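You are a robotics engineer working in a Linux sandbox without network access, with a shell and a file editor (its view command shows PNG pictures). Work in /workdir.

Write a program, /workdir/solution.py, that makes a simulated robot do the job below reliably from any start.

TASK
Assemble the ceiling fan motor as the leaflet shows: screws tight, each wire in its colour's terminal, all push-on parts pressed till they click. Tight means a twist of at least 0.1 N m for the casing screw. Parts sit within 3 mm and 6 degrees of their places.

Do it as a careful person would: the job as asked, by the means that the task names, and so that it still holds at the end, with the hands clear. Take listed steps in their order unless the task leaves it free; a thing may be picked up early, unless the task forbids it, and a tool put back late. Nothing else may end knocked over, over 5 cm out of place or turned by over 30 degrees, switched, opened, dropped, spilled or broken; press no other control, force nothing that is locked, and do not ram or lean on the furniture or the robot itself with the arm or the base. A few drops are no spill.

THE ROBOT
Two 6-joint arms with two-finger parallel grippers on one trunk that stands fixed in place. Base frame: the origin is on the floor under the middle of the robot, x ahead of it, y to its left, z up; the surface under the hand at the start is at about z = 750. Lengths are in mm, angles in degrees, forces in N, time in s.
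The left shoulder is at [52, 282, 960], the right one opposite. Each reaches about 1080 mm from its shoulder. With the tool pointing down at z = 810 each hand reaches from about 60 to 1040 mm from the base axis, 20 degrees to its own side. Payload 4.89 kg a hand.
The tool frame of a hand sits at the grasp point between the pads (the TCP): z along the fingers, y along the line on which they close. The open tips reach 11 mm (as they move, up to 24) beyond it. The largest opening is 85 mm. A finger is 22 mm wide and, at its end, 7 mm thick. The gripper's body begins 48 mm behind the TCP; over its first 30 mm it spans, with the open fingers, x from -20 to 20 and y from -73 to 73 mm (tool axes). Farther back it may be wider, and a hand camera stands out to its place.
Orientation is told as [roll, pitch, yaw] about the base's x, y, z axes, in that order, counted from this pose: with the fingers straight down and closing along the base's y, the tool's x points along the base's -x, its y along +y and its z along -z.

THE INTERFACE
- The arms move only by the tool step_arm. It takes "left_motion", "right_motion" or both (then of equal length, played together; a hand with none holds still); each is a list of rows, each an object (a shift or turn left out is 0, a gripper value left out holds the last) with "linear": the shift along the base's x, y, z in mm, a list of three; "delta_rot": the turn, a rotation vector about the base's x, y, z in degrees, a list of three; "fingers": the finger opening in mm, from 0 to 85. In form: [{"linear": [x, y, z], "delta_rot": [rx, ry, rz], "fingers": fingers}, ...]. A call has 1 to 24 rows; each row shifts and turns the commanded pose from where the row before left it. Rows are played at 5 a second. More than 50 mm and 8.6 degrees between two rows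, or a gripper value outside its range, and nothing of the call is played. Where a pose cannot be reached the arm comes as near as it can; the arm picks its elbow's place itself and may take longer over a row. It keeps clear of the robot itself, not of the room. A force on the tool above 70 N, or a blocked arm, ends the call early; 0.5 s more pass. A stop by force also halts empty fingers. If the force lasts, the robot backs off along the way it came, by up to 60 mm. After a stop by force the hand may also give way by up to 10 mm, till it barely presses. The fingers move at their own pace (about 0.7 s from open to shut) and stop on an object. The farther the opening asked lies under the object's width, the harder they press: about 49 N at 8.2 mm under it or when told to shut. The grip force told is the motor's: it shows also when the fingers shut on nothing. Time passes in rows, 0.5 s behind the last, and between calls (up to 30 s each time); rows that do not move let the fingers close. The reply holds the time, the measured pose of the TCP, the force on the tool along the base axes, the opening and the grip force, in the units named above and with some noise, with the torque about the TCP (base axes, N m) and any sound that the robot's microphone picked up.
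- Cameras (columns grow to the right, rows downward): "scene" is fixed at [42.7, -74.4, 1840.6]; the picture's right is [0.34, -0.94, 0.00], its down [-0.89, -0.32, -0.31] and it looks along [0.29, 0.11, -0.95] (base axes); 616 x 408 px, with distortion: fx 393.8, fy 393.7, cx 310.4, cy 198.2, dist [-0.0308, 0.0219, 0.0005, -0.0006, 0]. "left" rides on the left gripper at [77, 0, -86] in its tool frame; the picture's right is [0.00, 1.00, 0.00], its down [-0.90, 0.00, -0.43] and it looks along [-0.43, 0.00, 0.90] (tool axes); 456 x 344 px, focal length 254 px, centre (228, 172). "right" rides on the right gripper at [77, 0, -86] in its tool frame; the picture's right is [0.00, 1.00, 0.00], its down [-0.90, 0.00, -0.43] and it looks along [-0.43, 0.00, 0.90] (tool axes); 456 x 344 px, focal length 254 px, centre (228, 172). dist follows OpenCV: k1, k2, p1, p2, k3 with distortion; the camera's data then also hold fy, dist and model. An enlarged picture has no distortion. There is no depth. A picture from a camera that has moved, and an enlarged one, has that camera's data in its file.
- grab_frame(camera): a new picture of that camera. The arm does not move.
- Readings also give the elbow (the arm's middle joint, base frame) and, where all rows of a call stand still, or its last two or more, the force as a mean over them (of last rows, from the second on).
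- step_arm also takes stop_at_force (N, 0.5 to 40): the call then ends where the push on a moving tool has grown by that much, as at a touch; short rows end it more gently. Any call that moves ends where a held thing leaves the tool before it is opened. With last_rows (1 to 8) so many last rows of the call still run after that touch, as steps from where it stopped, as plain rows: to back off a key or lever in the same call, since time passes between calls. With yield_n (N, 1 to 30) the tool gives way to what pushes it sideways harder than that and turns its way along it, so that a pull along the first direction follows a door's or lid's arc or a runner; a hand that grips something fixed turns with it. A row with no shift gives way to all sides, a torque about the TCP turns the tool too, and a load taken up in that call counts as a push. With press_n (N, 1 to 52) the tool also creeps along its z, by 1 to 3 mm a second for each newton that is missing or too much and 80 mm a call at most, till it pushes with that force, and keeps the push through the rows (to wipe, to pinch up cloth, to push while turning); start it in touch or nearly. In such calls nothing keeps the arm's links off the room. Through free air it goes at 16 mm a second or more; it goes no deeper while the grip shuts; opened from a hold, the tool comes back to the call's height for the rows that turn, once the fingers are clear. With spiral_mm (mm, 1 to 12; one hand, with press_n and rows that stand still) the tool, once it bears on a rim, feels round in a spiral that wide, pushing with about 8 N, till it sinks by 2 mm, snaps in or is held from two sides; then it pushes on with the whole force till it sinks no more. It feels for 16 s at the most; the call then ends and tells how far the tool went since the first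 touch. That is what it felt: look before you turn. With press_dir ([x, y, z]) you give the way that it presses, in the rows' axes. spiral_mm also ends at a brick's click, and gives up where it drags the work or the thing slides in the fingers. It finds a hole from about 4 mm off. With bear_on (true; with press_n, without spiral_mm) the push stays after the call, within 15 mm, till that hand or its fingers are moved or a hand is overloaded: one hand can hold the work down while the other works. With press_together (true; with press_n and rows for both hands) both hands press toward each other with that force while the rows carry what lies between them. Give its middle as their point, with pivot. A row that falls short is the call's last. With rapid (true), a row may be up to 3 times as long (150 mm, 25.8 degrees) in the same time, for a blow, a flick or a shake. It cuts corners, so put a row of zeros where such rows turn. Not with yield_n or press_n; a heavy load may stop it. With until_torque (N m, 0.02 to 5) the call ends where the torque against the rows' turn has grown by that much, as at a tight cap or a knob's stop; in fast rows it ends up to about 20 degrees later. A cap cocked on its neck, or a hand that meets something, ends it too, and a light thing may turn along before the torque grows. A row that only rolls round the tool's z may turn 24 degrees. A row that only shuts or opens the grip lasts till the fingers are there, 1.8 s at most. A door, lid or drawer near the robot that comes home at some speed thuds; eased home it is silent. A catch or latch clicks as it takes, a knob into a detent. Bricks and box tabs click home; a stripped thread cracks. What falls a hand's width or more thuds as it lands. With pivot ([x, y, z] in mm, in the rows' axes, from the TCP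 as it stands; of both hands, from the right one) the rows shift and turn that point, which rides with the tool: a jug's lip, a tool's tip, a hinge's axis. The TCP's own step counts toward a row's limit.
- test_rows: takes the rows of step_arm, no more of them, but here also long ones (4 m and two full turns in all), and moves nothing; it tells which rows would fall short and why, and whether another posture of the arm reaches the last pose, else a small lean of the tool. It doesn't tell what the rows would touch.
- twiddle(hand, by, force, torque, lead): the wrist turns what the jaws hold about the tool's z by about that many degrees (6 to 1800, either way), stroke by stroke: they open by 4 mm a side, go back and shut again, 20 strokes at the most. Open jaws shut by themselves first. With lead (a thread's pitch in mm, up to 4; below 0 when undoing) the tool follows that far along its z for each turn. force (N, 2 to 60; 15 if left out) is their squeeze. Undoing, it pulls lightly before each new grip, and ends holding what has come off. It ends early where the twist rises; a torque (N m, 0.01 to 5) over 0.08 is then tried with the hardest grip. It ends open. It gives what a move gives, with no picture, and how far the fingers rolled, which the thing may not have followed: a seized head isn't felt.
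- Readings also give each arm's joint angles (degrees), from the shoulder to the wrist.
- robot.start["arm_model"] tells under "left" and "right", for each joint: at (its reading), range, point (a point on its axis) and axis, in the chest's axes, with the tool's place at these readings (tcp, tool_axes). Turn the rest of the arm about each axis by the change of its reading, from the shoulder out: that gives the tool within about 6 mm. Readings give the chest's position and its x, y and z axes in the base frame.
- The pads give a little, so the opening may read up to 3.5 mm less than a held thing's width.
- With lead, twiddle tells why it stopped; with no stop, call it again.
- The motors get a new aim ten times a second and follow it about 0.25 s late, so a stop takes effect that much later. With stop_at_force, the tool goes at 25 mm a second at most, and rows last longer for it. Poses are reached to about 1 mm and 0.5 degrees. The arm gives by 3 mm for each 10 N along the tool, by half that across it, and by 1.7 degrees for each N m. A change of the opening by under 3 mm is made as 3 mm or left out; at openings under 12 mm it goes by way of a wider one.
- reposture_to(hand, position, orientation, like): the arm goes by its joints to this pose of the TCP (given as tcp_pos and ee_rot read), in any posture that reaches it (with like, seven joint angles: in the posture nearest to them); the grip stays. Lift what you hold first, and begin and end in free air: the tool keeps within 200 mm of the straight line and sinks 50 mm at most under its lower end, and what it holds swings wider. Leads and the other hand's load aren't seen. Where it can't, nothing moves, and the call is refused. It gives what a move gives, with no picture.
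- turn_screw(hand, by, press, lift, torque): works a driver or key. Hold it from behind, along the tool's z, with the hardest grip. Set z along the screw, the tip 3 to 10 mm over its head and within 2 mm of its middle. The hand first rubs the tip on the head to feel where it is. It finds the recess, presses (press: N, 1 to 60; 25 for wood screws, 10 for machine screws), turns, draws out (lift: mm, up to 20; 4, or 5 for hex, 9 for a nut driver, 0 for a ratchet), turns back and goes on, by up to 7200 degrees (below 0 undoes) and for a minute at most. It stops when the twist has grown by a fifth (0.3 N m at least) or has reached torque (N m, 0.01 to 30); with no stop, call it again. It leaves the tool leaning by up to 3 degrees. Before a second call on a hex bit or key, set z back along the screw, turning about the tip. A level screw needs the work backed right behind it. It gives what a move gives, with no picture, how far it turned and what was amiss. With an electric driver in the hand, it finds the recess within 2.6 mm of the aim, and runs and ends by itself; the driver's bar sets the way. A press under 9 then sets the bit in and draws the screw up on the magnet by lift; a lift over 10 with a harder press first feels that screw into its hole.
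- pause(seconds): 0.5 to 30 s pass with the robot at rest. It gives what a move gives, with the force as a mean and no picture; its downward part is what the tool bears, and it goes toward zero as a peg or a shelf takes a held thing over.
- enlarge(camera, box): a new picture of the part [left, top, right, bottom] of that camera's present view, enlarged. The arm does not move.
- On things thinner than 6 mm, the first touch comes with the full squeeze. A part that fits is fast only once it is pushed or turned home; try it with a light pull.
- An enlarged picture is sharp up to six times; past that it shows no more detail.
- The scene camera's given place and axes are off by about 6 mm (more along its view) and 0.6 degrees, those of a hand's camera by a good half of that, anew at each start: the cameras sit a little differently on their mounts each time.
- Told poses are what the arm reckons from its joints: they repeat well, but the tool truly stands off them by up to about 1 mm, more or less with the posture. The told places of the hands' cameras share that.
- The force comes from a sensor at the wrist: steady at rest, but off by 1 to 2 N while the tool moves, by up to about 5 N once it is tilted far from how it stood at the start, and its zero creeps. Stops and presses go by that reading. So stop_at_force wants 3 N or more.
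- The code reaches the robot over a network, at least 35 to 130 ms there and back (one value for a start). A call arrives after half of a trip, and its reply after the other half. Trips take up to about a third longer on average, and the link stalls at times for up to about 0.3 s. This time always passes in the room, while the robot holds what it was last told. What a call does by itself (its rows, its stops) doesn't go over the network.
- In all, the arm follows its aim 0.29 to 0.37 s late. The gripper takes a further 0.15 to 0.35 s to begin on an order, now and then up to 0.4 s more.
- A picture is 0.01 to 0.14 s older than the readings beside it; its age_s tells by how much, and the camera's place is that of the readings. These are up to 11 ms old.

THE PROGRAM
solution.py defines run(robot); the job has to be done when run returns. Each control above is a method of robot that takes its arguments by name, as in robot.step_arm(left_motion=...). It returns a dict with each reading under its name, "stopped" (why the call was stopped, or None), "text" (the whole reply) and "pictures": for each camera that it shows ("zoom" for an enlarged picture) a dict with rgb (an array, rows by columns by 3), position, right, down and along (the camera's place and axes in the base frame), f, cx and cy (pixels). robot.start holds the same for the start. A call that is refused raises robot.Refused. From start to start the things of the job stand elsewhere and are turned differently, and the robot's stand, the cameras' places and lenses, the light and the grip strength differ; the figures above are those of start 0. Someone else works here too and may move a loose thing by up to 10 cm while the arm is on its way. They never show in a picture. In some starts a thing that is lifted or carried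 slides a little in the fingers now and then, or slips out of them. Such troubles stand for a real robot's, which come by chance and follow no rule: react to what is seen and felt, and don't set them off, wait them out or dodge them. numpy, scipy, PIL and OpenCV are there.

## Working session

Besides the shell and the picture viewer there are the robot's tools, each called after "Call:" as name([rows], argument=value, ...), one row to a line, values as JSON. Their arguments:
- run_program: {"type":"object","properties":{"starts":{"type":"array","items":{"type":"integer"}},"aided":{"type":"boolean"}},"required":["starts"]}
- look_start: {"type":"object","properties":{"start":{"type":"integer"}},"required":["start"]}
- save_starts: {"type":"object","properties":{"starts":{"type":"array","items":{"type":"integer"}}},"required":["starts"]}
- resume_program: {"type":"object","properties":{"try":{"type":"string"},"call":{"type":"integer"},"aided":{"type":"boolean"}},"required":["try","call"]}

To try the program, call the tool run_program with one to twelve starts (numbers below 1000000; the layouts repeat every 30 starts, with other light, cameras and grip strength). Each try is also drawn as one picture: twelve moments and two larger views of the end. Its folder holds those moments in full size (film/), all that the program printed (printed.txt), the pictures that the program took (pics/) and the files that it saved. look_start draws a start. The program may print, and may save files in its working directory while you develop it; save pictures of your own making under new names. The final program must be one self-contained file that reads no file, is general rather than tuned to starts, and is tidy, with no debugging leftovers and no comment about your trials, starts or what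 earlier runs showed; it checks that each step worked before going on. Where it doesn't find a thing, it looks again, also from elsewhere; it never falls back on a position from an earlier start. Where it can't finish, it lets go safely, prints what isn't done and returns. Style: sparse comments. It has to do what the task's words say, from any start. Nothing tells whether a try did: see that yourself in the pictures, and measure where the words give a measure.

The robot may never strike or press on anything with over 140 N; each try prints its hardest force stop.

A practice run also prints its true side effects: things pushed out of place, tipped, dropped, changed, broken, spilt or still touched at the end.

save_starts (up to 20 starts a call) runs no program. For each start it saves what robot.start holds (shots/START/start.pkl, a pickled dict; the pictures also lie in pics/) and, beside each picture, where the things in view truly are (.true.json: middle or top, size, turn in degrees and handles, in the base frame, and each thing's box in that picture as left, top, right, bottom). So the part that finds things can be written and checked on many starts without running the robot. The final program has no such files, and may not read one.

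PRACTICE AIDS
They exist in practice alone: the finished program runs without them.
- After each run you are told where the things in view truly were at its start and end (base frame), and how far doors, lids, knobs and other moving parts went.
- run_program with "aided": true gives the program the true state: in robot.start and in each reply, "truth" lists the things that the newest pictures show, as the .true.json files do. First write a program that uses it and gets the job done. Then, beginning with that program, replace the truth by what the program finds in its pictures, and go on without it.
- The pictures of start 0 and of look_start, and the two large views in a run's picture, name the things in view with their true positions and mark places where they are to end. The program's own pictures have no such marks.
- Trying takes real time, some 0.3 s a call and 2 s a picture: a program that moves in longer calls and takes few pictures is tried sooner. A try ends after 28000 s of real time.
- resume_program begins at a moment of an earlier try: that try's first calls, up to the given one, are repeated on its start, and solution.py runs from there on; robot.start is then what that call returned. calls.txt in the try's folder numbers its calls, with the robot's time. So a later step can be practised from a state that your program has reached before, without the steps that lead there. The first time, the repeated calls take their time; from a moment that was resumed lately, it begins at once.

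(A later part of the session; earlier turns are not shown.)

```bash
cd /workdir && cat dev/core.py
```

```text
from dataclasses import dataclass
from typing import Callable

import cv2
import numpy as np
from scipy.optimize import least_squares
from scipy.spatial.transform import Rotation

UP = np.array([0.0, 0.0, 1.0])
DOWNWARD = np.diag([-1.0, 1.0, -1.0])

# Bounds on the logarithms of red over green, blue over green, and brightness against the picture's.
COLOURS = {
    "red": ((0.35, 9), (-0.35, 9), (-9, 9)),
    "blue": ((-9, 0), (0.24, 9), (-9, 9)),
    "brass": ((-0.2, 0.4), (-9, -0.12), (-9, 9)),
    "copper": ((0.3, 9), (-9, -0.25), (-9, 9)),
    "grey": ((-0.15, 0.13), (-0.18, 0.2), (-1.0, 9)),
    "black": ((-0.25, 0.25), (-0.3, 0.25), (-9, -0.4)),
}


def vec(*values):
    return np.array(values, float)


def unit(v):
    return np.asarray(v, float) / np.linalg.norm(v)


def turn(rotvec):
    return Rotation.from_rotvec(np.radians(rotvec)).as_matrix()


def turn_y(deg):
    return turn([0, deg, 0])


def turn_z(deg):
    return turn([0, 0, deg])


def rotvec(matrix):
    return np.degrees(Rotation.from_matrix(matrix).as_rotvec())


def turn_onto(a, b):
    """The smallest rotation that takes direction a to direction b."""
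    axis = np.cross(unit(a), unit(b))
    size = np.linalg.norm(axis)
    return turn(axis / max(size, 1e-9) * np.degrees(np.arctan2(size, unit(a) @ unit(b))))


def wrap(deg, period=360.0):
    return (deg + period / 2) % period - period / 2


def bearing(v):
    return float(np.degrees(np.arctan2(v[1], v[0])))


def heading(deg):
    return vec(np.cos(np.radians(deg)), np.sin(np.radians(deg)), 0)


def flat(v):
    return float(np.hypot(v[0], v[1]))


class View:
    """A picture with its camera; mount is the camera's correction (shift, turn) in its own axes."""

    def __init__(self, picture, mount=np.zeros(6), offset=np.zeros(3)):
        self.rgb = np.asarray(picture["rgb"], np.float32)[..., :3]
        self.told = (np.array(picture["position"], float) + offset,
                     np.array([picture["right"], picture["down"], picture["along"]], float).T)
        self.f = float(picture["f"])
        self.centre = vec(picture["cx"], picture["cy"]) - 0.5
        self.size = vec(self.rgb.shape[1], self.rgb.shape[0])
        self.log = np.log(cv2.GaussianBlur(self.rgb, (0, 0), 0.8) + 12)
        self.eye = self.told[0] + self.told[1] @ mount[:3]
        self.axes = self.told[1] @ turn(mount[3:])
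        self.cache = {}

    def rebase(self, frame):
        self.eye, self.axes = frame.local(self.eye), frame.axes.T @ self.axes
        return self

    def blurred(self, sigma):
        sigma = round(2 * sigma) / 2
        if sigma not in self.cache:
            self.cache[sigma] = cv2.GaussianBlur(self.log, (0, 0), sigma) if sigma > 0.9 else self.log
        return self.cache[sigma]

    def mask(self, colour):
        if colour not in self.cache:
            red, green, blue = np.moveaxis(self.log, 2, 0)
            tones = np.dstack([red - green, blue - green, green - np.percentile(green, 65)])
            low, high = np.array(COLOURS[colour]).T
            self.cache[colour] = np.all((tones > low) & (tones < high), axis=2).astype(np.float32)
        return self.cache[colour]

    def project(self, points):
        local = (np.asarray(points, float) - self.eye) @ self.axes
        return self.f * local[..., :2] / np.maximum(local[..., 2:], 1.0) + self.centre

    def ray(self, pixel):
        return unit(self.axes @ np.append((np.asarray(pixel) - self.centre) / self.f, 1))

    def on_level(self, pixel, z):
        ray = self.ray(pixel)
        return self.eye + ray * (z - self.eye[2]) / ray[2]

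    def scale(self, point):
        return self.f / np.linalg.norm(point - self.eye)

    def inside(self, pixels, margin=2):
        return np.all((pixels >= margin) & (pixels <= self.size - 1 - margin), axis=-1)

    def sample(self, image, pixels):
        grid = np.asarray(pixels, np.float32)
        grid = grid[None] if grid.ndim == 2 else grid
        out = cv2.remap(image, grid[..., 0], grid[..., 1], cv2.INTER_LINEAR, borderMode=cv2.BORDER_REPLICATE)
        return out[0] if np.ndim(pixels) == 2 else out


class Pose:
    def __init__(self, at, axes=np.eye(3)):
        self.at, self.axes = np.array(at, float), np.array(axes, float)

    @property
    def axis(self):
        return self.axes[:, 2]

    @property
    def tilt(self):
        return float(np.degrees(np.arccos(np.clip(self.axes[2, 2], -1, 1))))

    @property
    def yaw(self):
        return bearing((turn_onto(self.axis, UP) @ self.axes)[:, 0])

    def point(self, *local):
        return self.at + self.axes @ vec(*local)

    def local(self, point):
        return self.axes.T @ (point - self.at)

    def edges(self, edges):
        return np.hstack([edges[:, :3] @ self.axes.T + self.at, edges[:, 3:] @ self.axes.T])

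    def shifted(self, shift):
        return Pose(self.at + shift, self.axes)

    def nudged(self, change):
        return Pose(self.at + change[:3], turn(change[3:]) @ self.axes)

    def inverse(self):
        return Pose(-self.axes.T @ self.at, self.axes.T)

    def __matmul__(self, other):
        return Pose(self.point(*other.at), self.axes @ other.axes)


# A shape maps the eye's place to the edges seen from there: rows of point and tangent, in the part's axes.

def rim(radius, z=0.0, count=60, arc=(0, 360), at=(0, 0)):
    a = np.radians(arc[0] + (np.arange(count) + 0.5) * (arc[1] - arc[0]) / count)
    c, s, zero = np.cos(a), np.sin(a), np.zeros(count)
    return np.stack([at[0] + radius * c, at[1] + radius * s, z + zero, -s, c, zero], 1)


def line(a, b, count=12):
    a, b = np.asarray(a, float), np.asarray(b, float)
    t = (np.arange(count)[:, None] + 0.5) / count
    return np.hstack([a + t * (b - a), np.tile(unit(b - a), (count, 1))])


def turned(*corners, step=1.0, bands=()):
    """A solid of revolution from its (radius, z) corners, top first; bands are heights where its colour changes."""
    r, z = np.array([(0, corners[0][1]), *corners, (0, corners[-1][1])], float).T
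    dr, dz = np.diff(r), np.diff(z)
    sharp = np.abs(wrap(np.degrees(np.diff(np.arctan2(dz, dr))))) > 40
    circles = [rim(radius, height, int(np.ceil(6.3 * radius / step))) for radius, height in corners]
    strides = np.geomspace(0.4, 1.5 * (z[0] - z[-1]), 16)[:, None, None]

    def facing(points, i, eye):
        sight = eye - points
        outward = (sight[:, :2] * points[:, :2]).sum(1) / np.linalg.norm(points[:, :2], axis=1)
        return dr[i] * sight[:, 2] - dz[i] * outward > 0

    def shape(eye):
        edges = []
        for i, circle in enumerate(circles):
            above, below = facing(circle[:, :3], i, eye), facing(circle[:, :3], i + 1, eye)
            edges.append(circle[above | below if sharp[i] or z[i + 1] in bands else above ^ below])
        for i in np.flatnonzero(dz):
            cosine = (r[i] + dr[i] / dz[i] * (eye[2] - z[i])) / max(flat(eye), 1e-6)
            for side in (-1, 1) if abs(cosine) < 1 else ():
                spoke = heading(bearing(eye) + side * np.degrees(np.arccos(cosine)))
                ends = [r[k] * spoke + z[k] * UP for k in (i, i + 1)]
                edges.append(line(*ends, int(np.ceil(-dz[i] / step * flat(eye) / np.linalg.norm(eye)))))
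        edges = np.vstack(edges)
        sight = eye - edges[:, :3]
        along = edges[:, :3] + strides * sight / np.linalg.norm(sight, axis=1, keepdims=True)
        buried = np.linalg.norm(along[..., :2], axis=2) < np.interp(-along[..., 2], -z, r, 0, 0) - 0.15
        return edges[~buried.any(0)]

    return shape


def fixed(*pieces):
    edges = np.vstack(pieces)
    return lambda eye: edges


def rims(*circles):
    return fixed(*[rim(radius, z) for radius, z in circles])


def joined(*shapes):
    return lambda eye: np.vstack([shape(eye) for shape in shapes])


def thrice(*pieces):
    return fixed(*[Pose(np.zeros(3), turn_z(angle)).edges(np.vstack(pieces)) for angle in (0, 120, 240)])


def trace(view, edges):
    pixels = view.project(edges[:, :3])
    along = view.project(edges[:, :3] + 0.05 * edges[:, 3:]) - pixels
    along /= np.linalg.norm(along, axis=1, keepdims=True) + 1e-12
    return pixels, np.stack([along[:, 1], -along[:, 0]], 1)


def nearest_edges(view, edges, reach):
    """For each model point, the picture's edge within reach (pixels) across it, and how clear it is."""
    pixels, normals = trace(view, edges)
    offsets = np.arange(-np.ceil(reach) - 1.5, np.ceil(reach) + 1.6, 0.5)
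    strip = view.sample(view.log, pixels[:, None] + offsets[None, :, None] * normals[:, None])
    slope = np.linalg.norm(strip[:, 2:] - strip[:, :-2], axis=2)
    offsets = offsets[1:-1]
    peak = (slope[:, 1:-1] >= slope[:, :-2]) & (slope[:, 1:-1] >= slope[:, 2:])
    merit = peak * np.sqrt(slope[:, 1:-1]) * np.exp(-(offsets[1:-1] / reach) ** 2)
    rows, best = np.arange(len(pixels)), merit.argmax(1) + 1
    before, at, after = slope[rows, best - 1], slope[rows, best], slope[rows, best + 1]
    shift = np.clip(0.25 * (after - before) / np.maximum(2 * at - before - after, 1e-6), -0.5, 0.5)
    weight = at ** 2 / (at ** 2 + 0.03 ** 2) * (merit.max(1) > 0) * view.inside(pixels)
    return pixels + (offsets[best] + shift)[:, None] * normals, normals, weight


def fit_pose(shape, guess, views, spread, reaches=(1.5, 0.8, 0.5)):
    """Moves the shape onto the views' edges; spread is the trust in the guess (mm, degrees, base axes).
    Returns the pose and, for the worst view, the share of the shape's edges that were met."""
    change, spread = np.zeros(6), np.asarray(spread, float)
    for reach in reaches:
        pose = guess.nudged(change)
        seen = []
        for view in views:
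            edges, scale = shape(pose.local(view.eye)), view.scale(pose.at)
            window = max(2.0, reach * scale)
            seen.append((view, edges, scale, window, *nearest_edges(view, pose.edges(edges), window)))

        def misses(trial):
            moved = guess.nudged(trial)
            return [((view.project(edges[:, :3] @ moved.axes.T + moved.at) - at) * normal).sum(1) / (0.3 * window)
                    for view, edges, _, window, at, normal, _ in seen]

        clarity = np.concatenate([entry[-1] for entry in seen])
        for _ in range(4):
            miss = np.concatenate(misses(change))
            slopes = np.stack([(np.concatenate(misses(change + 0.01 * e)) - miss) / 0.01 for e in np.eye(6)], 1)
            weighted = slopes.T * (0.25 * clarity / (1 + miss ** 2))
            change -= np.linalg.solve(weighted @ slopes + np.diag(spread ** -2), weighted @ miss + change / spread ** 2)
    shares = [np.mean(weight * (np.abs(miss) * 0.3 * window < max(0.9, 0.3 * scale)))
              for miss, (_, _, scale, window, _, _, weight) in zip(misses(change), seen)]
    return guess.nudged(change), float(min(shares))


def edge_field(log, faint=0.04, pool=0.0):
    """The edges' doubled direction as two pictures, about 1 long where an edge is clear."""
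    gx, gy = [cv2.Sobel(log, cv2.CV_32F, dx, 1 - dx, scale=0.125) for dx in (1, 0)]
    xx, yy, xy = [cv2.GaussianBlur(w.sum(2), (0, 0), pool) if pool else w.sum(2) for w in (gx * gx, gy * gy, gx * gy)]
    return [wave / (xx + yy + np.float32(faint ** 2)) for wave in (xx - yy, 2 * xy)]


class Sheet:
    """A view redrawn on the xy plane of a pose, half (mm) to each side, for matching a part by edge direction."""

    def __init__(self, view, part, plane, half, grain):
        self.view, self.part, self.plane, self.grain = view, part, plane, grain
        self.middle = int(np.ceil((half + 1.2 * part.extent) / grain))
        pixels, scale = self.grid(1), view.scale(plane.at)
        valid = view.inside(pixels, 3)
        self.field = [wave * valid for wave in edge_field(view.sample(view.blurred(0.5 * grain * scale), pixels))]
        self.coloured = view.sample(view.mask(part.colour), pixels) * valid if part.colour else None
        self.distance = grain * np.hypot(*(np.indices(valid.shape) - self.middle))
        self.ripples = None
        if part.texture and scale > 4:
            detail = view.sample(view.log - view.blurred(0.3 * scale), self.grid(3))
            self.ripples = [wave[::3, ::3] * valid for wave in edge_field(detail, 0.008, 1.5 / grain)]

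    def grid(self, fine):
        x, y = np.meshgrid(*[np.arange(-self.middle * fine, self.middle * fine + 1) * self.grain / fine] * 2)
        return self.view.project(self.plane.at + np.dstack([x, y]) @ self.plane.axes[:, :2].T)

    def spot(self, row, column):
        return self.plane.point((column - self.middle) * self.grain, (row - self.middle) * self.grain, 0)

    def cast(self, points):
        eye, local = self.plane.local(self.view.eye), (points - self.plane.at) @ self.plane.axes
        return (eye[:2] + (local[:, :2] - eye[:2]) * eye[2] / (eye[2] - local[:, 2:])) / self.grain

    @staticmethod
    def gather(image, cells, weights):
        size = int(np.abs(cells).max()) + 2
        stencil = np.zeros((2 * size + 1, 2 * size + 1), np.float32)
        low, part = np.floor(cells).astype(int) + size, cells - np.floor(cells)
        for dx, dy in ((0, 0), (0, 1), (1, 0), (1, 1)):
            share = np.abs(1 - dx - part[:, 0]) * np.abs(1 - dy - part[:, 1]) / len(cells)
            np.add.at(stencil, (low[:, 1] + dy, low[:, 0] + dx), share * weights)
        return cv2.filter2D(image, -1, stencil, borderType=cv2.BORDER_CONSTANT)

    def agreement(self, field, edges):
        cells = self.cast(edges[:, :3])
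        along = self.cast(edges[:, :3] + 0.05 * edges[:, 3:]) - cells
        angle = 2 * np.arctan2(along[:, 1], along[:, 0])
        return -self.gather(field[0], cells, np.cos(angle)) - self.gather(field[1], cells, np.sin(angle))

    def match(self, pose):
        """For each cell, how well the part fits when the pose is shifted from the plane's origin to that cell."""
        eye = pose.local(self.view.eye)
        score = self.agreement(self.field, pose.edges(self.part.shape(eye)))
        if self.ripples:
            share = 0.4 * np.clip(2 * flat(eye) / np.linalg.norm(eye) - 0.8, 0, 1)
            score += share * self.agreement(self.ripples, pose.edges(self.part.texture(eye)))
        if self.coloured is not None:
            cover = self.gather(self.coloured, self.cast(pose.edges(self.part.flesh)[:, :3]), 1.0)
            score *= np.clip(0.2 + 1.3 * cover, 0, 1)
        return score

    def best(self, pose, radius):
        score = np.where(self.distance <= radius, self.match(pose), -1)
        return Pose(self.spot(*np.unravel_index(score.argmax(), score.shape)), pose.axes), float(score.max())


def search(part, guess, view, radius, grain, depths=(0.0,), turns=(0.0,), normal=UP):
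    """The best match of the part within radius of the guess, trying shifts along the line of sight and turns."""
    sight = unit(guess.at - view.eye)
    hits = []
    for depth in depths:
        plane = Pose(guess.at + depth * sight, turn_onto(UP, normal))
        sheet = Sheet(view, part, plane, radius, grain)
        hits += [sheet.best(Pose(plane.at, turn(angle * normal) @ guess.axes), radius) for angle in turns]
    return max(hits, key=lambda hit: hit[1])
```

```bash
cd /workdir && cat dev/parts.py
```

```text
@dataclass(eq=False)
class Part:
    """A thing's looks and measures in its own axes: z up as it is fitted, from -foot to top."""

    name: str
    shape: Callable
    radius: float
    top: float = 0.0
    foot: float = 0.0
    colour: str = None
    flesh: np.ndarray = None  # points that show the colour
    texture: Callable = None  # a shape of edges whose direction alone is sure
    period: float = 0.0  # the turn after which it looks the same; 0 if it is round
    rests: tuple = ()  # the ways it may lie: tilt, and height of its origin
    width: float = 0.0  # between the pads
    depth: float = 0.0  # of the finger tips below its top
    waist: tuple = ()  # where along it the pads go when it lies, and its width there

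    @property
    def extent(self):
        return max(self.radius, self.top, self.foot)

    def turns(self, tilt, grain):
        lever = self.radius if self.period else max(self.top, self.foot, self.radius) * np.sin(np.radians(tilt))
        period = self.period if self.period and not tilt else 360
        return np.linspace(0, period, max(1, int(np.radians(period) * lever / (2.6 * grain))), endpoint=False)


TABLE_DROP = 12.0
BOLT_CIRCLE = 87.0
CUP_AT = vec(0, 34, 0)
TERMINAL_AT = {"red": vec(-16, -30, 0), "blue": vec(0, -30, 0), "black": vec(16, -30, 0)}
SLOTS = thrice(rim(3.7, 0, 12, (0, 180), (BOLT_CIRCLE, 2.5)), rim(3.7, 0, 12, (180, 360), (BOLT_CIRCLE, -2.5)))
SHAFT = turned((6.35, 97.8), (7.95, 95.8), (7.95, 3.3), (12.25, 3.3), (12.25, 0), step=2)


def thread(eye):
    return np.vstack([rim(2.85, z, 3, (bearing(eye) - 45, bearing(eye) + 45)) for z in range(-9, 4)])


SHAFT_TOP = Part("shaft", turned((6.35, 0), (7.95, -2), (7.95, -14), step=0.7), 8, foot=14)
SEAT = Part("bearing seat", rims((19.0, 0), (17.1, 0)), 19)
LOWER_CASING = Part(
    "lower casing", joined(rims((95.65, 19), (75.2, 3), (64.6, -1)), SEAT.shape,
                           thrice(rim(7, 19, 20, at=(BOLT_CIRCLE, 0)), rim(2.65, 19, 12, at=(BOLT_CIRCLE, 0)))),
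    96, top=19, foot=11, period=120)
RED_BEARING = Part("red bearing", rims((15.55, 0), (13.47, 0), (8.68, 0), (6.6, 0), (5.9, -0.75)), 16, foot=10,
                   colour="red", flesh=rim(11, 0, 12), width=32, depth=5)
BLUE_BEARING = Part("blue bearing", rims((17.05, 0), (15, 0), (11.07, 0), (9, 0), (8.3, -0.8)), 17.5, foot=11,
                    colour="blue", flesh=rim(13, 0, 12), width=35, depth=5)
ROTOR = Part("rotor", rims((72.15, 0), (64.6, 0), (74.35, -4), (62.4, -3.5)), 74.4, foot=20.5,
             colour="grey", flesh=rim(68.5, 0, 24), width=12.4, depth=16)
STATOR = Part("stator", joined(rims((61.1, 0), (55.9, 1), (44.2, 1)), SHAFT), 61, top=97.8, foot=23.2,
              colour="copper", flesh=rim(50, 1, 40), rests=((10.5, 21),), width=16, depth=45)
SPACER = Part("spacer", joined(turned((11.4, 8.5), (11.4, -8.5)), lambda eye: rim(9.03, np.sign(eye[2]) * 8.5)), 11.4,
              top=8.5, foot=8.5, colour="brass", flesh=rim(10.2, 7, 12), rests=((90, 11.4),), width=22.8, depth=5,
              waist=(-10.5, 22.8))
UPPER_CASING = Part(
    "upper casing", joined(rims((101.25, 0), (56.9, 25.9), (21.82, 38.5), (18.13, 39.15), (9.04, 32.3)), SLOTS),
    101.3, top=39.2, foot=4.3, colour="black", flesh=rim(45, 28, 24), period=120, width=43.5, depth=8)
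SCREW = Part("screw", turned((3.6, 10.3), (5.46, 8.5), (5.46, 5.3), (2.85, 5.3), (2.85, -9.3), (2, -10.4), step=0.6),
             5.5, top=10.3, foot=10.4, colour="grey", flesh=line([0, 0, -8], [0, 0, 9], 8), rests=((80, 0), (55, 4), (30, 4)),
             texture=thread, width=11, depth=5.5, waist=(-9.5, 5.7))
COLLAR = Part("stop collar", rims((13, -0.6), (8.95, 0), (8.27, -1.2)), 13, foot=10,
              colour="grey", flesh=rim(11, 0, 12), width=25.5, depth=8)
HOLDER = Part(
    "terminal holder", fixed(rim(11.8, 0, 40), rim(8.07, 0, 30), *[rim(r, -0.2, 50, at=CUP_AT) for r in (16.55, 15.1)],
                             *[rim(r, 0, int(4 * r), at=at) for at in TERMINAL_AT.values() for r in (6.63, 3.23)]),
    51, foot=18, colour="blue", flesh=rim(4.5, 0, 8, at=TERMINAL_AT["blue"]), period=360, width=23.5, depth=13)
CAPACITOR = Part("capacitor", turned((13.55, 23), (13.55, -21.1), (11.45, -23), step=1.5), 13.6, top=23, foot=23,
                 colour="grey", flesh=line([0, 0, -20], [0, 0, 20], 8), rests=((90, 13.5),), width=27, depth=17,
                 waist=(-9, 27))
WIRES = {
    colour: Part(f"{colour} wire", turned((1.4, 38.7), (1.4, 0), (2.83, 0), (3.6, -0.6), (3.6, -18), step=0.8), 3.6,
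                 top=38.7, foot=28, colour=colour, flesh=line([0, 0, -14], [0, 0, 6], 8), rests=((90, 3.6),),
                 width=7.3, depth=49, waist=(-24, 7.3))
    for colour in TERMINAL_AT}
CAP = Part("rubber cap", turned((10, 0), (11.95, -2.2), (12, -17)), 12, foot=17,
           colour="black", flesh=rim(10, -3, 12), rests=((90, 12),), width=24, depth=7, waist=(-21, 24))
DRIVER = Part(
    "screwdriver", turned((6, 102), (12.2, 98.5), (15.6, 92), (15.8, 89), (15.8, 44), (14, 34), (12.2, 24.5), (12.6, 10),
                          (12.1, 3), (7, 0), (2.6, 0), (2.6, -86.5), (2.6, -98), (0.8, -102), step=2, bands=(89, 24.5, -86.5)),
    16, top=102, foot=102, colour="red", flesh=line([0, 0, 4], [0, 0, 20], 6), rests=((85.5, 11),), width=31.5,
    depth=48, waist=(16, 24.8))

# The most distinctive first: each one found rules out its place for the rest.
PARTS = [BLUE_BEARING, RED_BEARING, HOLDER, UPPER_CASING, STATOR, DRIVER, ROTOR, COLLAR, CAPACITOR, SPACER, CAP,
         *WIRES.values(), SCREW]


def postures(part):
    return ((0, part.foot), *part.rests)


def outline(part, pose):
    """Upright cylinders that hold the part: top middle and radius."""
    if part is STATOR:
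        return [(pose.point(0, 0, 8), 63), (pose.point(0, 0, 50), 10), (pose.point(0, 0, part.top), 10)]
    if part is UPPER_CASING:
        return [(pose.at, 102), (pose.point(0, 0, 27), 79), (pose.point(0, 0, part.top), 22)]
    if part is HOLDER:
        return [(pose.at, 13), (pose.point(*CUP_AT), 17), *[(pose.point(*at), 10) for at in TERMINAL_AT.values()]]
    if pose.tilt < 20:
        return [(pose.point(0, 0, part.top), part.radius)]
    heights = np.linspace(-part.foot, part.top, int((part.top + part.foot) / max(part.radius, 6)) + 2)
    sizes = np.where((heights < -5) & (part is DRIVER), 5, part.radius)
    inward = np.clip(heights, 0.5 * sizes - part.foot, part.top - 0.5 * sizes)
    return [(pose.point(0, 0, z) + size * UP, size) for z, size in zip(inward, sizes)]


def open_ground(view, board, cylinders):
    """Where the view shows the table or the board rather than one of the cylinders."""
    def paint(points, value):
        cv2.fillConvexPoly(mask, cv2.convexHull(np.clip(view.project(points), -5e3, 5e3).astype(np.int32)), value)

    mask = np.zeros(view.rgb.shape[:2], np.float32)
    below = board.local(view.eye)
    paint([board.point(np.clip(below[0] + x, -252, 260), np.clip(below[1] + y, -580, 580), -TABLE_DROP)
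           for x in (-300, 300) for y in (-400, 400)], 1.0)
    for top, radius in cylinders:
        if flat(top - view.eye) < 500:
            paint(np.vstack([rim(radius + 2, z, 16, at=top)[:, :3] for z in (board.at[2], top[2])]), 0.0)
    return mask


def spot(part, views, board, cylinders):
    """Places in far views that look like the part, the likeliest first."""
    grain = max(0.9, part.extent / 30)
    knots = []
    for view in views:
        scale = view.f / (view.eye[2] - board.at[2])
        window = (int(2 * min(part.extent, 3 * part.radius) * scale) + 1,) * 2
        ground = open_ground(view, board, cylinders)
        a, b = [wave * ground for wave in edge_field(view.blurred(0.5 * grain * scale))]
        roundness = cv2.blur(np.hypot(a, b), window) - np.hypot(cv2.blur(a, window), cv2.blur(b, window))
        interest = roundness * np.minimum(cv2.blur(view.mask(part.colour) * ground, window), 0.15) * ground
        for _ in range(8):
            _, value, _, pixel = cv2.minMaxLoc(interest)
            cv2.circle(interest, pixel, int(0.7 * window[0]), 0.0, -1)
            knots.append((value, view, pixel))
    found = []
    for value, view, pixel in sorted(knots, key=lambda knot: -knot[0])[:24 if part is SCREW else 10]:
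        for tilt, height in postures(part) if value > 0 else ():
            guess = Pose(view.on_level(pixel, board.at[2] + height), turn_y(tilt))
            found.append(search(part, guess, view, 0.8 * part.extent + 3, grain, turns=part.turns(tilt, grain)))
    places = []
    for pose, score in sorted(found, key=lambda entry: -entry[1]):
        if score > 0.2 and all(flat(pose.at - other.at) > 0.7 * part.extent + 8 for other, _ in places):
            places.append((pose, score))
    return places


def pin_down(part, guess, views, radius=5.0, play=2.0):
    """The part's pose from two views and a guess that is good to radius (mm) and play (degrees); and the fit's quality."""
    normal, moment = np.zeros((3, 3)), np.zeros(3)
    for view in views:
        sight = unit(search(part, guess, view, radius, 0.3 + part.extent / 110)[0].at - view.eye)
        across = np.eye(3) - np.outer(sight, sight)
        normal, moment = normal + across, moment + across @ view.eye
    crossing = np.linalg.solve(normal + 1e-3 * np.eye(3), moment + 1e-3 * guess.at)
    spin = play if part.period or guess.tilt > 5 else 0.01
    reaches = np.array([2.0, 1.2, 0.7, 0.5]) * (0.6 + part.extent / 70)
    return fit_pose(part.shape, Pose(crossing, guess.axes), views, (2, 2, 3, play, play, spin), reaches)


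def likeness(part, pose, views):
    return float(np.mean([search(part, pose, view, 0, 0.3 + part.extent / 110)[1] for view in views]))


def identify(part, views, near, level, radius):
    """The part's pose in two close views, whichever way it lies on about that level; and how well it matches."""
    grain = 0.35 + part.extent / 70
    sight = unit(near - views[0].eye)
    guesses = []
    for tilt, height in postures(part):
        plane = Pose(near + sight * (level + height - near[2]) / sight[2])
        sheets = [Sheet(view, part, plane, radius + 6, grain) for view in views]
        for angle in np.arange(0, 120, 1.5) if part.period == 120 else part.turns(tilt, grain):
            pose = Pose(plane.at, turn_z(angle) @ turn_y(tilt))
            hits = [sheet.best(pose, radius + 6 * i) for i, sheet in enumerate(sheets)]
            guesses.append((hits[0][1] + hits[1][1], hits[0][0]))
    fits = []
    for _, pose in sorted(guesses, key=lambda guess: -guess[0])[:6]:
        for reach in (12, 2):
            pose, _ = pin_down(part, pose, views, reach, 8 if pose.tilt > 5 else 2)
        fits.append((pose, likeness(part, pose, views)))
    return max(fits, key=lambda fit: fit[1])
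```

```bash
cd /workdir && cat dev/arm.py dev/setup.py
```

```text
CAMERA_AT = vec(77, 0, -86)
CAMERA_LEAN = 25.55
CAMERA_AXES = np.array([[0, 1, 0], turn_y(-CAMERA_LEAN) @ [-1, 0, 0], turn_y(-CAMERA_LEAN) @ [0, 0, 1]]).T


class Trouble(Exception):
    """A step did not work out and may be tried again."""


class Stuck(Exception):
    """The job cannot go on."""


def tool(yaw=0.0, lean=0.0):
    """Tool axes; with lean > 0 the fingers point forward (along yaw) and the camera's side is low."""
    return turn_z(yaw) @ turn_y(-lean) @ DOWNWARD


def swing_and_yaw(axes):
    swing = turn_onto(-UP, axes[:, 2])
    return rotvec(swing), bearing(-(swing.T @ axes)[:, 0])


def between(a, b, t):
    """A tool pose on the way from a to b; the wrist unwinds rather than taking the short way round."""
    (swing0, yaw0), (swing1, yaw1) = swing_and_yaw(a.axes), swing_and_yaw(b.axes)
    return Pose(a.at + t * (b.at - a.at), turn(swing0 + t * (swing1 - swing0)) @ tool(yaw0 + t * (yaw1 - yaw0)))


def stages(a, b, pace):
    """Tool poses after a up to b, at most pace (mm) and one row's turn apart."""
    marks = [between(a, b, t).axes for t in np.linspace(0, 1, 5)]
    angle = 4 * max(np.linalg.norm(rotvec(q @ p.T)) for p, q in zip(marks, marks[1:]))
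    count = int(np.ceil(max(np.linalg.norm(b.at - a.at) / pace, angle / 8.0) - 1e-3))
    return [between(a, b, (i + 1) / count) for i in range(count)]


def rows_through(poses):
    return [{"linear": (b.at - a.at).tolist(), "delta_rot": rotvec(b.axes @ a.axes.T).tolist()}
            for a, b in zip(poses, poses[1:])]


def tip_reach(opening):
    """How far the finger tips reach beyond the TCP."""
    return float(np.interp(opening, [0, 10, 22, 32, 42, 60, 72, 85], [24.1, 24.4, 24.1, 23.4, 22.4, 19.1, 15.8, 11]))


class Link:
    """The robot and its latest reply."""

    def __init__(self, robot):
        self.robot, self.reply = robot, robot.start
        self.clicks = 0

    def call(self, name, **arguments):
        self.reply = getattr(self.robot, name)(**arguments)
        self.clicks += any(f"heard: {sound}" in self.reply["text"] for sound in ("snap", "click"))
        return self.reply


class Arm:
    def __init__(self, link, side):
        self.link, self.side = link, side
        self.sign = 1 if side == "left" else -1
        self.mount, self.offset = np.zeros(6), np.zeros(3)
        self.load = None
        self.aim = self.pose

    def reading(self, name):
        return self.link.reply[f"{self.side}_{name}"]

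    @property
    def pose(self):
        turned = Rotation.from_euler("xyz", self.reading("ee_rot"), degrees=True).as_matrix()
        return Pose(self.reading("tcp_pos") + self.offset, turned @ DOWNWARD)

    @property
    def yaw(self):
        return swing_and_yaw(self.aim.axes)[1]

    @property
    def force(self):
        return np.array(self.reading("force"), float)

    @property
    def opening(self):
        return float(self.reading("opening"))

    def play(self, rows, **options):
        """Plays rows and keeps track of the commanded pose."""
        reply = self.link.call("step_arm", **{f"{self.side}_motion": rows}, **options)
        for row in rows:
            self.aim = self.aim.nudged(np.append(row.get("linear", np.zeros(3)), row.get("delta_rot", np.zeros(3))))
        pose = self.pose
        if options or reply["stopped"]:
            way = sum(np.array(row.get("linear", np.zeros(3))) for row in rows)
            way = unit(way) if np.any(way) else pose.axis
            self.aim.at += way * ((pose.at - self.aim.at) @ way)
        if np.linalg.norm(self.aim.at - pose.at) > 2 or np.linalg.norm(rotvec(self.aim.axes @ pose.axes.T)) > 1.5:
            self.aim = pose
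        return reply

    def move(self, *goals, pace=45.0, fingers=None, rest=0, **options):
        """Moves through the goals; tells whether no call was stopped."""
        poses = [self.aim]
        for goal in goals:
            poses += stages(poses[-1], goal, pace)
        rows = rows_through(poses) + [{} for _ in range(rest)] or [{}]
        if fingers is not None:
            rows[0]["fingers"] = float(fingers)
        return not any(self.play(rows[i:i + 24], **options)["stopped"] for i in range(0, len(rows), 24))

    def reaches(self, *goals):
        poses = [self.aim]
        for goal in goals:
            poses += [between(poses[-1], goal, 0.5), goal]
        return "short" not in self.link.robot.test_rows(**{f"{self.side}_motion": rows_through(poses)})["text"]

    def roll(self, degrees):
        count = int(np.ceil(abs(degrees) / 23))
        self.play([{"delta_rot": (-self.aim.axis * degrees / count).tolist()}] * count + [{}] * 2)

    def grip(self, opening):
        self.play([{"fingers": float(opening)}])

    def touch(self, shift, force=5.0, pace=2.0):
        """Moves by shift until something is felt; tells whether it was."""
        return not self.move(self.aim.shifted(shift), pace=pace, stop_at_force=force)

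    def press(self, force, rows=5, **options):
        return self.play([{}] * rows, press_n=force, **options)

    def picture(self):
        return View(self.link.robot.grab_frame(camera=self.side)["pictures"][self.side], self.mount, self.offset)

    def enlarged(self, middle, half_height):
        half = vec(456 / 344, 1) * np.clip(half_height, 24, 171)
        middle = np.clip(middle, half, vec(456, 344) - half)
        box = [float(v) for v in (*(middle - half), *(middle + half))]
        return View(self.link.robot.enlarge(camera=self.side, box=box)["pictures"]["zoom"], self.mount, self.offset)

    def close_up(self, point, height):
        """An enlarged picture that covers height (mm) around the point."""
        local = turn(self.mount[3:]).T @ (CAMERA_AXES.T @ (self.pose.local(point) - CAMERA_AT) - self.mount[:3])
        distance = np.linalg.norm(local)
        return self.enlarged(vec(228, 172) + 253.5 * local[:2] / local[2], 127 * height * distance ** 0.5 / local[2] ** 1.5)


def viewpoint(point, distance, yaw=0.0, lean=0.0, slant=CAMERA_LEAN):
    """The tool pose that shows the point from that distance, slant degrees off the tool's axis."""
    axes = tool(yaw, lean)
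    return Pose(point - axes @ (CAMERA_AT + distance * turn_y(-slant) @ UP), axes)


def find_casing(arm):
    """Roughly where the bearing seat of the lower casing is."""
    for x, y in ((470, 50), (470, 250), (470, -150), (620, 50), (340, 50)):
        arm.move(viewpoint(vec(x, y, 773), 430, lean=-15, slant=15), fingers=85, rest=1)
        seat, score = search(LOWER_CASING, Pose([x, y, 773]), arm.picture(), 260, 2.0, depths=(-30, -15, 0, 15, 30))
        if score > 0.35:
            return seat.at
    raise Stuck("the lower casing is not to be seen")


def calibrate(arm, seat):
    """Finds the camera's true mount from views of the bearing seat; returns the seat as this arm reckons it."""
    sightings = []

    def sight():
        view = arm.close_up(seat, 70)
        found, _ = search(SEAT, Pose(seat), view, 16, 0.35, depths=np.arange(-12, 13, 3.0))
        found, share = fit_pose(SEAT.shape, found, [view], (3, 3, 6, 0.3, 0.3, 0.3), (0.7, 0.5, 0.4))
        if share > 0.6:
            sightings.append((view.told, (found.at - view.eye) @ view.axes))

    def residuals(x):
        out = [x[3:6] / 3.5, x[6:] / 0.35]
        for (eye, axes), seen in sightings:
            miss = turn(x[6:]).T @ (axes.T @ (x[:3] - eye) - x[3:6]) - seen
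            along = miss @ unit(seen)
            out += [(miss - along * unit(seen)) / 0.15, [along / 1.5]]
        return np.concatenate(out)

    for height in (65, 80, 50):
        arm.move(Pose(seat + 200 * UP, tool()), Pose(seat + height * UP, tool()), fingers=85, rest=2)
        sight()
        for degrees in (110, -220):
            arm.roll(degrees)
            sight()
        arm.roll(110)
        for goal in (viewpoint(seat, 190, lean=28), viewpoint(seat, 300, slant=2), viewpoint(seat, 190, lean=-28, slant=5),
                     Pose(seat + [20, 80 * arm.sign, 80], tool())):
            arm.move(goal, rest=2)
            sight()
        if len(sightings) >= 6:
            solved = least_squares(residuals, np.append(seat, np.zeros(6)), loss="soft_l1", f_scale=1.5, x_scale=1.0)
            if np.percentile(np.abs(solved.fun[6:]), 83) < 3:
                arm.mount = solved.x[3:]
                return solved.x[:3]
    raise Stuck(f"the {arm.side} camera's views of the bearing seat disagree")
```

```bash
cd /workdir && cat dev/bench.py dev/job.py dev/x1.py dev/dbg.py dev/build.py
```

```text
# The job board in its own axes (origin under the casing's middle): its edges and what stands up from it.
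BOARD_LOW, BOARD_HIGH = vec(-205, -440), vec(165, 440)
SEAT_HEIGHT = 11.0
WALL_Y = 612.0
FIXTURES = [
    (vec(0, 0, 31), 96), (vec(-110, -205, 14), 25),
    *[(106 * heading(angle) + step * heading(angle + 90) + 14 * UP, 8) for angle in (60, 180, 300) for step in (-11, 0, 11)],
    *[(vec(-160, y, 9), 8) for y in (5, 45, 85)],
    *[(vec(-150, y, 14), 8) for y in (150, 275, 345)],
    *[(vec(x, -330, 14), 8) for x in (10, -35, -80)],
    *[(vec(290, y, 255), 70) for y in range(-200, 201, 100)],
]


@dataclass(eq=False)
class Thing:
    part: Part
    pose: Pose

    @property
    def middle(self):
        return self.pose.point(0, 0, (self.part.top - self.part.foot) / 2)

    def skin(self):
        part = self.part
        rings = [rim(radius, z, int(radius / 3) + 4) for radius in np.arange(part.radius, 0, -25)
                 for z in np.linspace(-part.foot, part.top, int((part.top + part.foot) / 25) + 2)]
        return self.pose.edges(np.vstack(rings))[:, :3]


def gripper_skin(opening):
    """Points on the outside of a gripper and its camera, in tool axes."""
    tip, gap = tip_reach(opening), opening / 2
    half = [(x, gap + out, tip - back) for x in (-11, -5.5, 0, 5.5, 11) for out, back in ((0, 0), (7, 0), (9, 18), (15, 37))]
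    half += [(x, y, z) for x in (-20, 0, 20) for y, z in ((gap + 28, tip - 52), (73, -48), (48, -48), (24, -48), (0, -48))]
    half += [(x, y, z) for x, z in ((-40, -70), (55, -68), (78, -68), (100, -68), (100, -110)) for y in (0, 25)]
    return np.vstack([half, np.array(half) * [1, -1, 1]])


def placed(points, pose):
    return points @ pose.axes.T + pose.at


class Bench:
    """What is known to stand on the table."""

    def __init__(self, casing):
        self.board = Pose(casing.at - SEAT_HEIGHT * UP, turn_z(wrap(casing.yaw, 120)))
        self.things = []

    def cylinders(self, but=None):
        fixtures = [(self.board.point(*top), radius) for top, radius in FIXTURES]
        return fixtures + [piece for thing in self.things if thing is not but for piece in outline(thing.part, thing.pose)]

    def gaps(self, points, but):
        tops, radii = map(np.array, zip(*self.cylinders(but)))
        return np.linalg.norm(points[:, None, :2] - tops[:, :2], axis=2) - radii, tops[:, 2]

    def off_board(self, points):
        local = placed(np.atleast_2d(points), self.board.inverse())[:, :2]
        return np.maximum(BOARD_LOW - local, local - BOARD_HIGH).max(1)

    def ground(self, points):
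        return self.board.at[2] - TABLE_DROP * (self.off_board(points).min() > 0)

    def room(self, points, but=None):
        """How far the points are from all else that stands about."""
        gaps, tops = self.gaps(points, but)
        sunk = points[:, 2] < self.board.at[2]
        return min(np.maximum(gaps, points[:, 2:] - tops).min(), self.off_board(points)[sunk].min(initial=99))

    def rise(self, points, margin):
        """How far the points must rise to pass over everything."""
        gaps, tops = self.gaps(points, None)
        floor = np.where(gaps < 18, tops, self.board.at[2]).max(1)
        return max(0.0, (floor + margin - points[:, 2]).max())

    def free_spot(self, side, need=60.0):
        """A bare place on the board that both arms reach."""
        spots = [self.board.point(x, y, 0) for x in range(-100, 101, 20) for y in range(-300, 301, 20)]
        room = self.gaps(np.array(spots), None)[0].min(1)
        wish = self.board.point(50, 210 * side, 0)
        return max(zip(spots, room), key=lambda entry: min(entry[1], need) - 0.03 * flat(entry[0] - wish))[0]

    def clears_wall(self, arm, hand):
        """The wrist stands out to the left of the hand, toward the wall."""
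        reach = hand.at - vec(60, 420 * arm.sign, 0)
        slew = np.radians(bearing(reach)) + np.arcsin(min(1.0, 127 / flat(reach)))
        wrist = -100 * np.sin(slew) + 195 * np.cos(slew) + 45 * abs(np.sin(slew))
        return self.board.local(hand.at)[1] + max(wrist * (arm.sign > 0), 105) < WALL_Y - 10


@dataclass
class Grasp:
    hand: Pose
    width: float
    opening: float
    cost: float = 0.0
    final: bool = True  # whether the thing can be fitted or handed on from this grasp


def upright_grasps(thing):
    part, pose = thing.part, thing.pose
    if part is HOLDER:
        yaws = wrap(pose.yaw + vec(-90, 90))
    else:
        yaws = np.arange(-165, 166, 15)
    lean = turn_onto(UP, pose.axis) if pose.tilt > 3 else np.eye(3)
    for yaw in yaws:
        for side in (-1, 1) if part is ROTOR else (0,):
            at = pose.point(0, 0, part.top - part.depth + tip_reach(part.width)) + side * 68.6 * heading(yaw + 90)
            for play in (14, 8):
                yield Grasp(Pose(at, lean @ tool(yaw)), part.width, part.width + play, 14 - play)


def lying_grasps(thing, bench):
    """From above, across the thing and clear of its top end; failing that, any grasp that gets it into the open."""
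    part, pose = thing.part, thing.pose
    along = bearing(pose.axis)
    options = [(pose.point(0, 0, part.waist[0]), 0, 0, part.waist[1], True)] if pose.tilt > 65 else []
    if part is not DRIVER:
        thick = pose.point(0, 0, 7 if part is SCREW else 0)
        options += [(thick, skew, shift, 2 * part.radius, False) for skew in (-25, -12, 0, 12, 25) for shift in (-7, -3, 0, 3, 7)]
        if pose.tilt > 65:
            options += [(thing.middle, 90, shift, part.top + part.foot, False) for shift in (-8, -6, -3, 0, 3, 6, 8)]
    for point, skew, shift, width, final in options:
        for yaw in wrap(along + skew + vec(0, 180)):
            for play in (12, 6):
                hand = Pose(point + shift * heading(yaw), tool(yaw))
                opening = max(width + play, 12.5)
                tips = placed(gripper_skin(opening), hand)
                ground = bench.ground(tips[tips[:, 2] < tips[:, 2].min() + 1])
                lowest = max(ground + 0.8, point[2] - 0.7 * part.radius - 4)
                if lowest < max(point[2], thing.middle[2]) - 1.5:
                    hand.at[2] = lowest + tip_reach(width)
                    cost = 12 - play + (0 if final else 100 + 0.2 * abs(wrap(skew, 90)) + abs(shift) + 5 * (skew == 90))
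                    yield Grasp(hand, width, opening, cost, final)


def grasps(thing, bench):
    """The grasps that leave room for the gripper, the best first."""
    roomy = []
    for grasp in upright_grasps(thing) if thing.pose.tilt < 20 else lying_grasps(thing, bench):
        room, yaw = bench.room(placed(gripper_skin(grasp.opening), grasp.hand), thing), swing_and_yaw(grasp.hand.axes)[1]
        if room > 0.8 and abs(yaw) <= 171:
            grasp.cost += 3 * max(0, 9 - room) + abs(yaw) / 30
            roomy.append(grasp)
    return sorted(roomy, key=lambda grasp: grasp.cost)


class Fitter(Worker):
    """Puts the motor together."""

    def hand_for(self, arm, place, yaw):
        """The tool pose, turned about that far, that brings the held thing to the place."""
        held, period = arm.load.pose, arm.load.part.period
        if period:
            yaw += wrap(place.yaw - Pose(held.at, tool(yaw) @ held.axes).yaw, period)
        axes = turn_onto(tool(yaw) @ held.axis, place.axis) @ tool(yaw)
        return Pose(place.at - axes @ held.at, axes)

    def height_over(self, arm, place):
        return place.local((arm.pose @ arm.load.pose).at)[2]

    def insert(self, arm, place, yaw, stop=0.0, snug=4.0):
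        """Guides the held thing down until it bears, or is stop (mm) over its place."""
        self.travel(arm, self.hand_for(arm, place, yaw), margin=8, rest=1)
        self.look_in_hand(arm)
        rise = self.height_over(arm, place)
        arm.move(self.hand_for(arm, place, yaw).shifted(rise * place.axis), rest=1)
        felt = arm.touch((stop - 1 - rise) * place.axis, 8)
        note("insert", felt, self.height_over(arm, place))
        self.check_load(arm)
        if felt and self.height_over(arm, place) > stop + snug:
            arm.press(12, 3, spiral_mm=4)
            note("spiral", self.height_over(arm, place))
            arm.press(2)
            if self.height_over(arm, place) > stop + 1:
                arm.touch((stop - 1 - self.height_over(arm, place)) * place.axis, 8)
            note("after spiral", self.height_over(arm, place))

    def push(self, arm, forces):
        clicks = self.link.clicks
        for force in forces:
            arm.press(force, 4)
            if self.link.clicks > clicks:
                break
        arm.press(2, 4)
        return self.link.clicks > clicks

    def thumb(self, arm, top, opening=0, yaw=0):
        hand = Pose(top + tip_reach(opening) * UP, tool(yaw))
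        if flat(arm.aim.at - hand.at) > 3 or abs(arm.yaw - yaw) > 3:
            self.travel(arm, hand, fingers=opening)
        else:
            arm.move(hand.shifted(max(12, arm.aim.at[2] - hand.at[2]) * UP))
            arm.grip(opening)
        arm.touch((hand.at[2] - 3 - arm.aim.at[2]) * UP)
        before = arm.pose.at[2] - hand.at[2]
        clicked = self.push(arm, (15, 28, 40, 50))
        note("thumb", clicked, before, arm.pose.at[2] - hand.at[2])
        arm.move(arm.aim.shifted(10 * UP))
        return clicked

    def measure(self, arm, thing, yaw=0):
        views = self.two_views(arm, thing.middle, 2.1 * thing.part.extent + 28, yaw)
        pose, share = pin_down(thing.part, thing.pose, views)
        note("measure", thing.part.name, thing.pose, pose, share, views=views, part=thing.part)
        return pose, share


def run(robot):
    s = which(robot); j = Fitter(Spy(robot)); j.settle_in(); checkpoint(j, 'settled'); S = j.casing
    def simple(part, place, yaw=0, stop=0, forces=(15, 28, 38), opening=None, suits=lambda g: True, lift=0):
        arm = j.fetch(part, suits)
        if abs(arm.load.pose.axis[2]) < 0.7: arm = j.hand_over(arm)
        j.insert(arm, place, yaw(arm) if callable(yaw) else yaw, stop)
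        clicked = j.push(arm, forces) if forces else False
        note('pushed', clicked, j.height_over(arm, place))
        thing = j.release(arm); thing.pose = place
        if opening is not None and not clicked: j.thumb(arm, place.point(0, 0, part.top), opening, arm.yaw)
        return arm, thing
    def look(arm, thing):
        thing.pose = j.measure(arm, thing)[0]; checkpoint(j, thing.part.name); return thing.pose
    def shaft(arm):
        j.top = j.measure(arm, Thing(SHAFT_TOP, j.top))[0]; checkpoint(j, 'shaft'); return j.top
    try:
        if s in (0, 1, 5):
            red = look(*simple(RED_BEARING, Pose(S.point(0, 0, 4)), stop=2, forces=(), opening=0))
            def rotor_yaw(arm):
                side = np.sign(arm.load.pose.at[1]); return 30 * side
            arm, t = simple(ROTOR, Pose(S.point(0, 0, 21.5)), rotor_yaw, forces=(10,)); rotor = look(arm, t)
            for a in (60, 180, 300): j.thumb(arm, rotor.at + 68 * heading(a), 0, wrap(a + 90, 180))
            look(arm, t)
            arm, t = simple(STATOR, Pose(red.at + 14 * UP)); stator = look(arm, t); j.top = Pose(stator.point(0, 0, 97.8)); top = shaft(arm)
            arm, t = simple(SPACER, Pose([*top.at[:2], stator.at[2] + 11.8]), stop=15.5, forces=()); look(arm, t)
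            arm, t = simple(UPPER_CASING, Pose([*top.at[:2], S.at[2] + 23.3], turn_z(S.yaw))); upper = look(arm, t); top = shaft(arm)
            arm, t = simple(BLUE_BEARING, Pose([*top.at[:2], upper.at[2] + 43.3]), stop=2, forces=(), opening=19); blue = look(arm, t); top = shaft(arm)
            arm, t = simple(COLLAR, Pose([*top.at[:2], blue.at[2] + 10]), opening=18); collar = look(arm, t)
            arm, t = simple(HOLDER, Pose([*top.at[:2], collar.at[2] + 18]), lambda a: 90 * np.sign(wrap(-Pose([0,0,0], tool(0) @ a.load.pose.axes).yaw)), opening=18); holder = look(arm, t)
            arm, t = simple(CAPACITOR, Pose(holder.point(*CUP_AT) + 8 * UP), 90, opening=0); look(arm, t)
            for c in ('red', 'blue', 'black'):
                arm, t = simple(WIRES[c], Pose(holder.point(*TERMINAL_AT[c]) + 16 * UP)); look(arm, t)
            top = shaft(arm)
            arm, t = simple(CAP, Pose(top.at + 3 * UP), 90, opening=0); look(arm, t)
        else:
            for part in (SCREW, CAPACITOR, DRIVER):
                arm = j.hand_over(j.fetch(part))
                j.travel(arm, Pose(j.bench.free_spot(arm.sign) + 60 * UP, tool()), rest=2); j.look_in_hand(arm)
                if part is not DRIVER: j.lay_down(arm)
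                checkpoint(j, part.name)
    except (Trouble, Stuck) as e:
        print(e); note('FAILED', e)
        for arm in j.arms: note('view', views=[arm.picture()])


import pickle, time, base64, zlib
LOG = open('log.txt', 'w', buffering=1)
SPY = None
def fmt(x):
    if isinstance(x, Pose): return f"<{x.at[0]:.1f},{x.at[1]:.1f},{x.at[2]:.1f} t{x.tilt:.1f} b{bearing(x.axis):.0f} y{x.yaw:.1f}>"
    if isinstance(x, np.ndarray): return '[' + ','.join(f'{v:.1f}' for v in x.ravel()) + ']'
    if isinstance(x, (float, np.floating)): return f'{x:.2f}'
    if isinstance(x, (list, tuple)): return '(' + ' '.join(fmt(v) for v in x) + ')'
    return str(x)
def note(*a, views=(), part=None, pose=None):
    LOG.write(f'#{SPY.n} t{SPY.t:.0f} ' + ' '.join(fmt(x) for x in a) + '\n')
    pose = pose or next((x for x in a[::-1] if isinstance(x, Pose)), None)
    ims = []
    for v in views:
        im = np.clip(v.rgb, 0, 255).astype(np.uint8).copy()
        if part is not None and pose is not None:
            for u, w in v.project(pose.edges(part.shape(pose.local(v.eye)))[:, :3]):
                x, y = int(round(u)), int(round(w))
                if 0 <= x < im.shape[1] - 1 and 0 <= y < im.shape[0] - 1: im[y:y + 2, x:x + 2] = (0, 255, 0)
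        cv2.putText(im, f'{SPY.n} {a[0]}', (3, 14), 0, 0.5, (255, 255, 0), 1)
        ims.append(im)
    for i, im in enumerate(ims): cv2.imwrite(f'v{SPY.n:04d}_{i}.jpg', im[..., ::-1])
    if views:
        pickle.dump(dict(what=a[0], part=part and part.name, pose=pose and (pose.at, pose.axes), truth=SPY.truth, views=[dict(rgb=cv2.imencode('.png', v.rgb.astype(np.uint8))[1], eye=v.eye, axes=v.axes, f=v.f, centre=v.centre) for v in views]), open(f'd{SPY.n:04d}.pkl', 'wb'))
        key = part and {'red bearing': 'red-sealed', 'blue bearing': 'blue-sealed', 'upper casing': 'upper', 'screw': 'casing screw', 'rubber cap': 'shaft cap', 'shaft': 'stator'}.get(part.name, part.name)
        for t in SPY.truth:
            if key and key in t['name']: LOG.write(f"   truth {t['name']} {t['centre']} z{t['foot_top_z']} tilt {t['tilt']} yaw {t['yaw']}\n".replace(', ', ',').replace('.0', ''))
class Spy:
    def __init__(s, robot, n=0):
        global SPY
        SPY = s; s.robot = robot; s.start = robot.start; s.Refused = robot.Refused; s.truth = []; s.n = n; s.t = 0
    def __getattr__(s, name):
        def f(**k):
            r = getattr(s.robot, name)(**k); s.n += 1; s.t = r.get('t', s.t)
            if r.get('pictures'): s.truth = r.get('truth', [])
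            if name == 'test_rows':
                if 'short' in r['text']: LOG.write(f"  {s.n} test {list(k)[0][0]} {r['text'][:150]}\n")
            elif name not in ('enlarge', 'grab_frame'):
                h = k.get('hand') or ('left' if 'left_motion' in k else 'right')
                rows = k.get(h + '_motion', [])
                extra = [l[:400] for l in r['text'].split('\n') if not l.startswith(('left_', 'right_', 'left joints', 'right joints', 'chest', 't:'))]
                opts = ' '.join(f'{a}={b}' for a, b in k.items() if 'motion' not in a and a != 'hand')
                fin = ''.join(f" f={q['fingers']:.0f}" for q in rows if 'fingers' in q)
                LOG.write(f"  {s.n} {h[0].upper()}{len(rows) or name} {opts}{fin} p{r[h+'_tcp_pos']} r{r[h+'_ee_rot']} F{r[h+'_force']} T{r[h+'_ft_torque']} op{r[h+'_opening']} ".replace(', ', ',') + ' '.join('TOUCH' if 'changed by as much' in e else e for e in extra) + '\n')
            return r
        return f
class _P(pickle.Pickler):
    def persistent_id(s, o):
        if isinstance(o, Part): return 'P' + o.name
        if isinstance(o, Link): return 'L'
    def reducer_override(s, o):
        return NotImplemented
def plain(o):
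    if isinstance(o, Part): return ('Part', o.name)
    if isinstance(o, Link): return ('Link',)
    if isinstance(o, np.ndarray): return ('arr', o.tolist())
    if isinstance(o, (np.floating, np.integer, np.bool_)): return o.item()
    if isinstance(o, dict): return ('dict', [(plain(k), plain(v)) for k, v in o.items()])
    if isinstance(o, (list, tuple)): return ('list', [plain(v) for v in o])
    if hasattr(o, '__dict__'):
        if id(o) in SEEN: return ('ref', SEEN[id(o)])
        SEEN[id(o)] = len(SEEN)
        return ('obj', type(o).__name__, SEEN[id(o)], plain(vars(o)))
    return o
def unplain(o, link):
    if not isinstance(o, tuple): return o
    if o[0] == 'Part': return next(p for p in PARTS + [SHAFT_TOP, LOWER_CASING] if p.name == o[1])
    if o[0] == 'Link': return link
    if o[0] == 'arr': return np.array(o[1], float)
    if o[0] == 'dict': return {unplain(k, link): unplain(v, link) for k, v in o[1]}
    if o[0] == 'list': return [unplain(v, link) for v in o[1]]
    if o[0] == 'ref': return SEEN[o[1]]
    x = SEEN[o[2]] = object.__new__(globals()[o[1]]); x.__dict__.update(unplain(o[3], link)); return x
SEEN = {}
def checkpoint(job, tag):
    SEEN.clear(); open(f'state{SPY.n:04d}.txt', 'w').write(repr((SPY.n, plain(job)))); note('CHECKPOINT', tag)
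def restore(robot, state):
    SEEN.clear(); return unplain(state[1], Link(Spy(robot, state[0])))
import sys,glob
# build.py test.py [RUN_START:CALL ...]  -> solution.py
src=''.join(open(f'/workdir/dev/{f}.py').read() for f in ('core','parts','arm','setup','bench','work','job','dbg'))
src+='\nSTATES={}\n'
for a in sys.argv[2:]:
    run,call=a.split(':'); r,s=run.split('_')
    src+=f"STATES[{a!r}]={open(f'/workdir/runs/{int(r):03d}_start{s}/state{int(call):04d}.txt').read()}\n"
import pickle
src+='STARTS='+repr({s:pickle.load(open(f'/workdir/shots/{s}/start.pkl','rb'))['left_tcp_pos'] for s in range(10)})+'''
def which(robot): return min(STARTS,key=lambda s:np.linalg.norm(np.subtract(STARTS[s],robot.start['left_tcp_pos'])))
'''
src+=open('/workdir/dev/'+sys.argv[1]).read()
compile(src,'solution.py','exec')
open('/workdir/solution.py','w').write(src)
```

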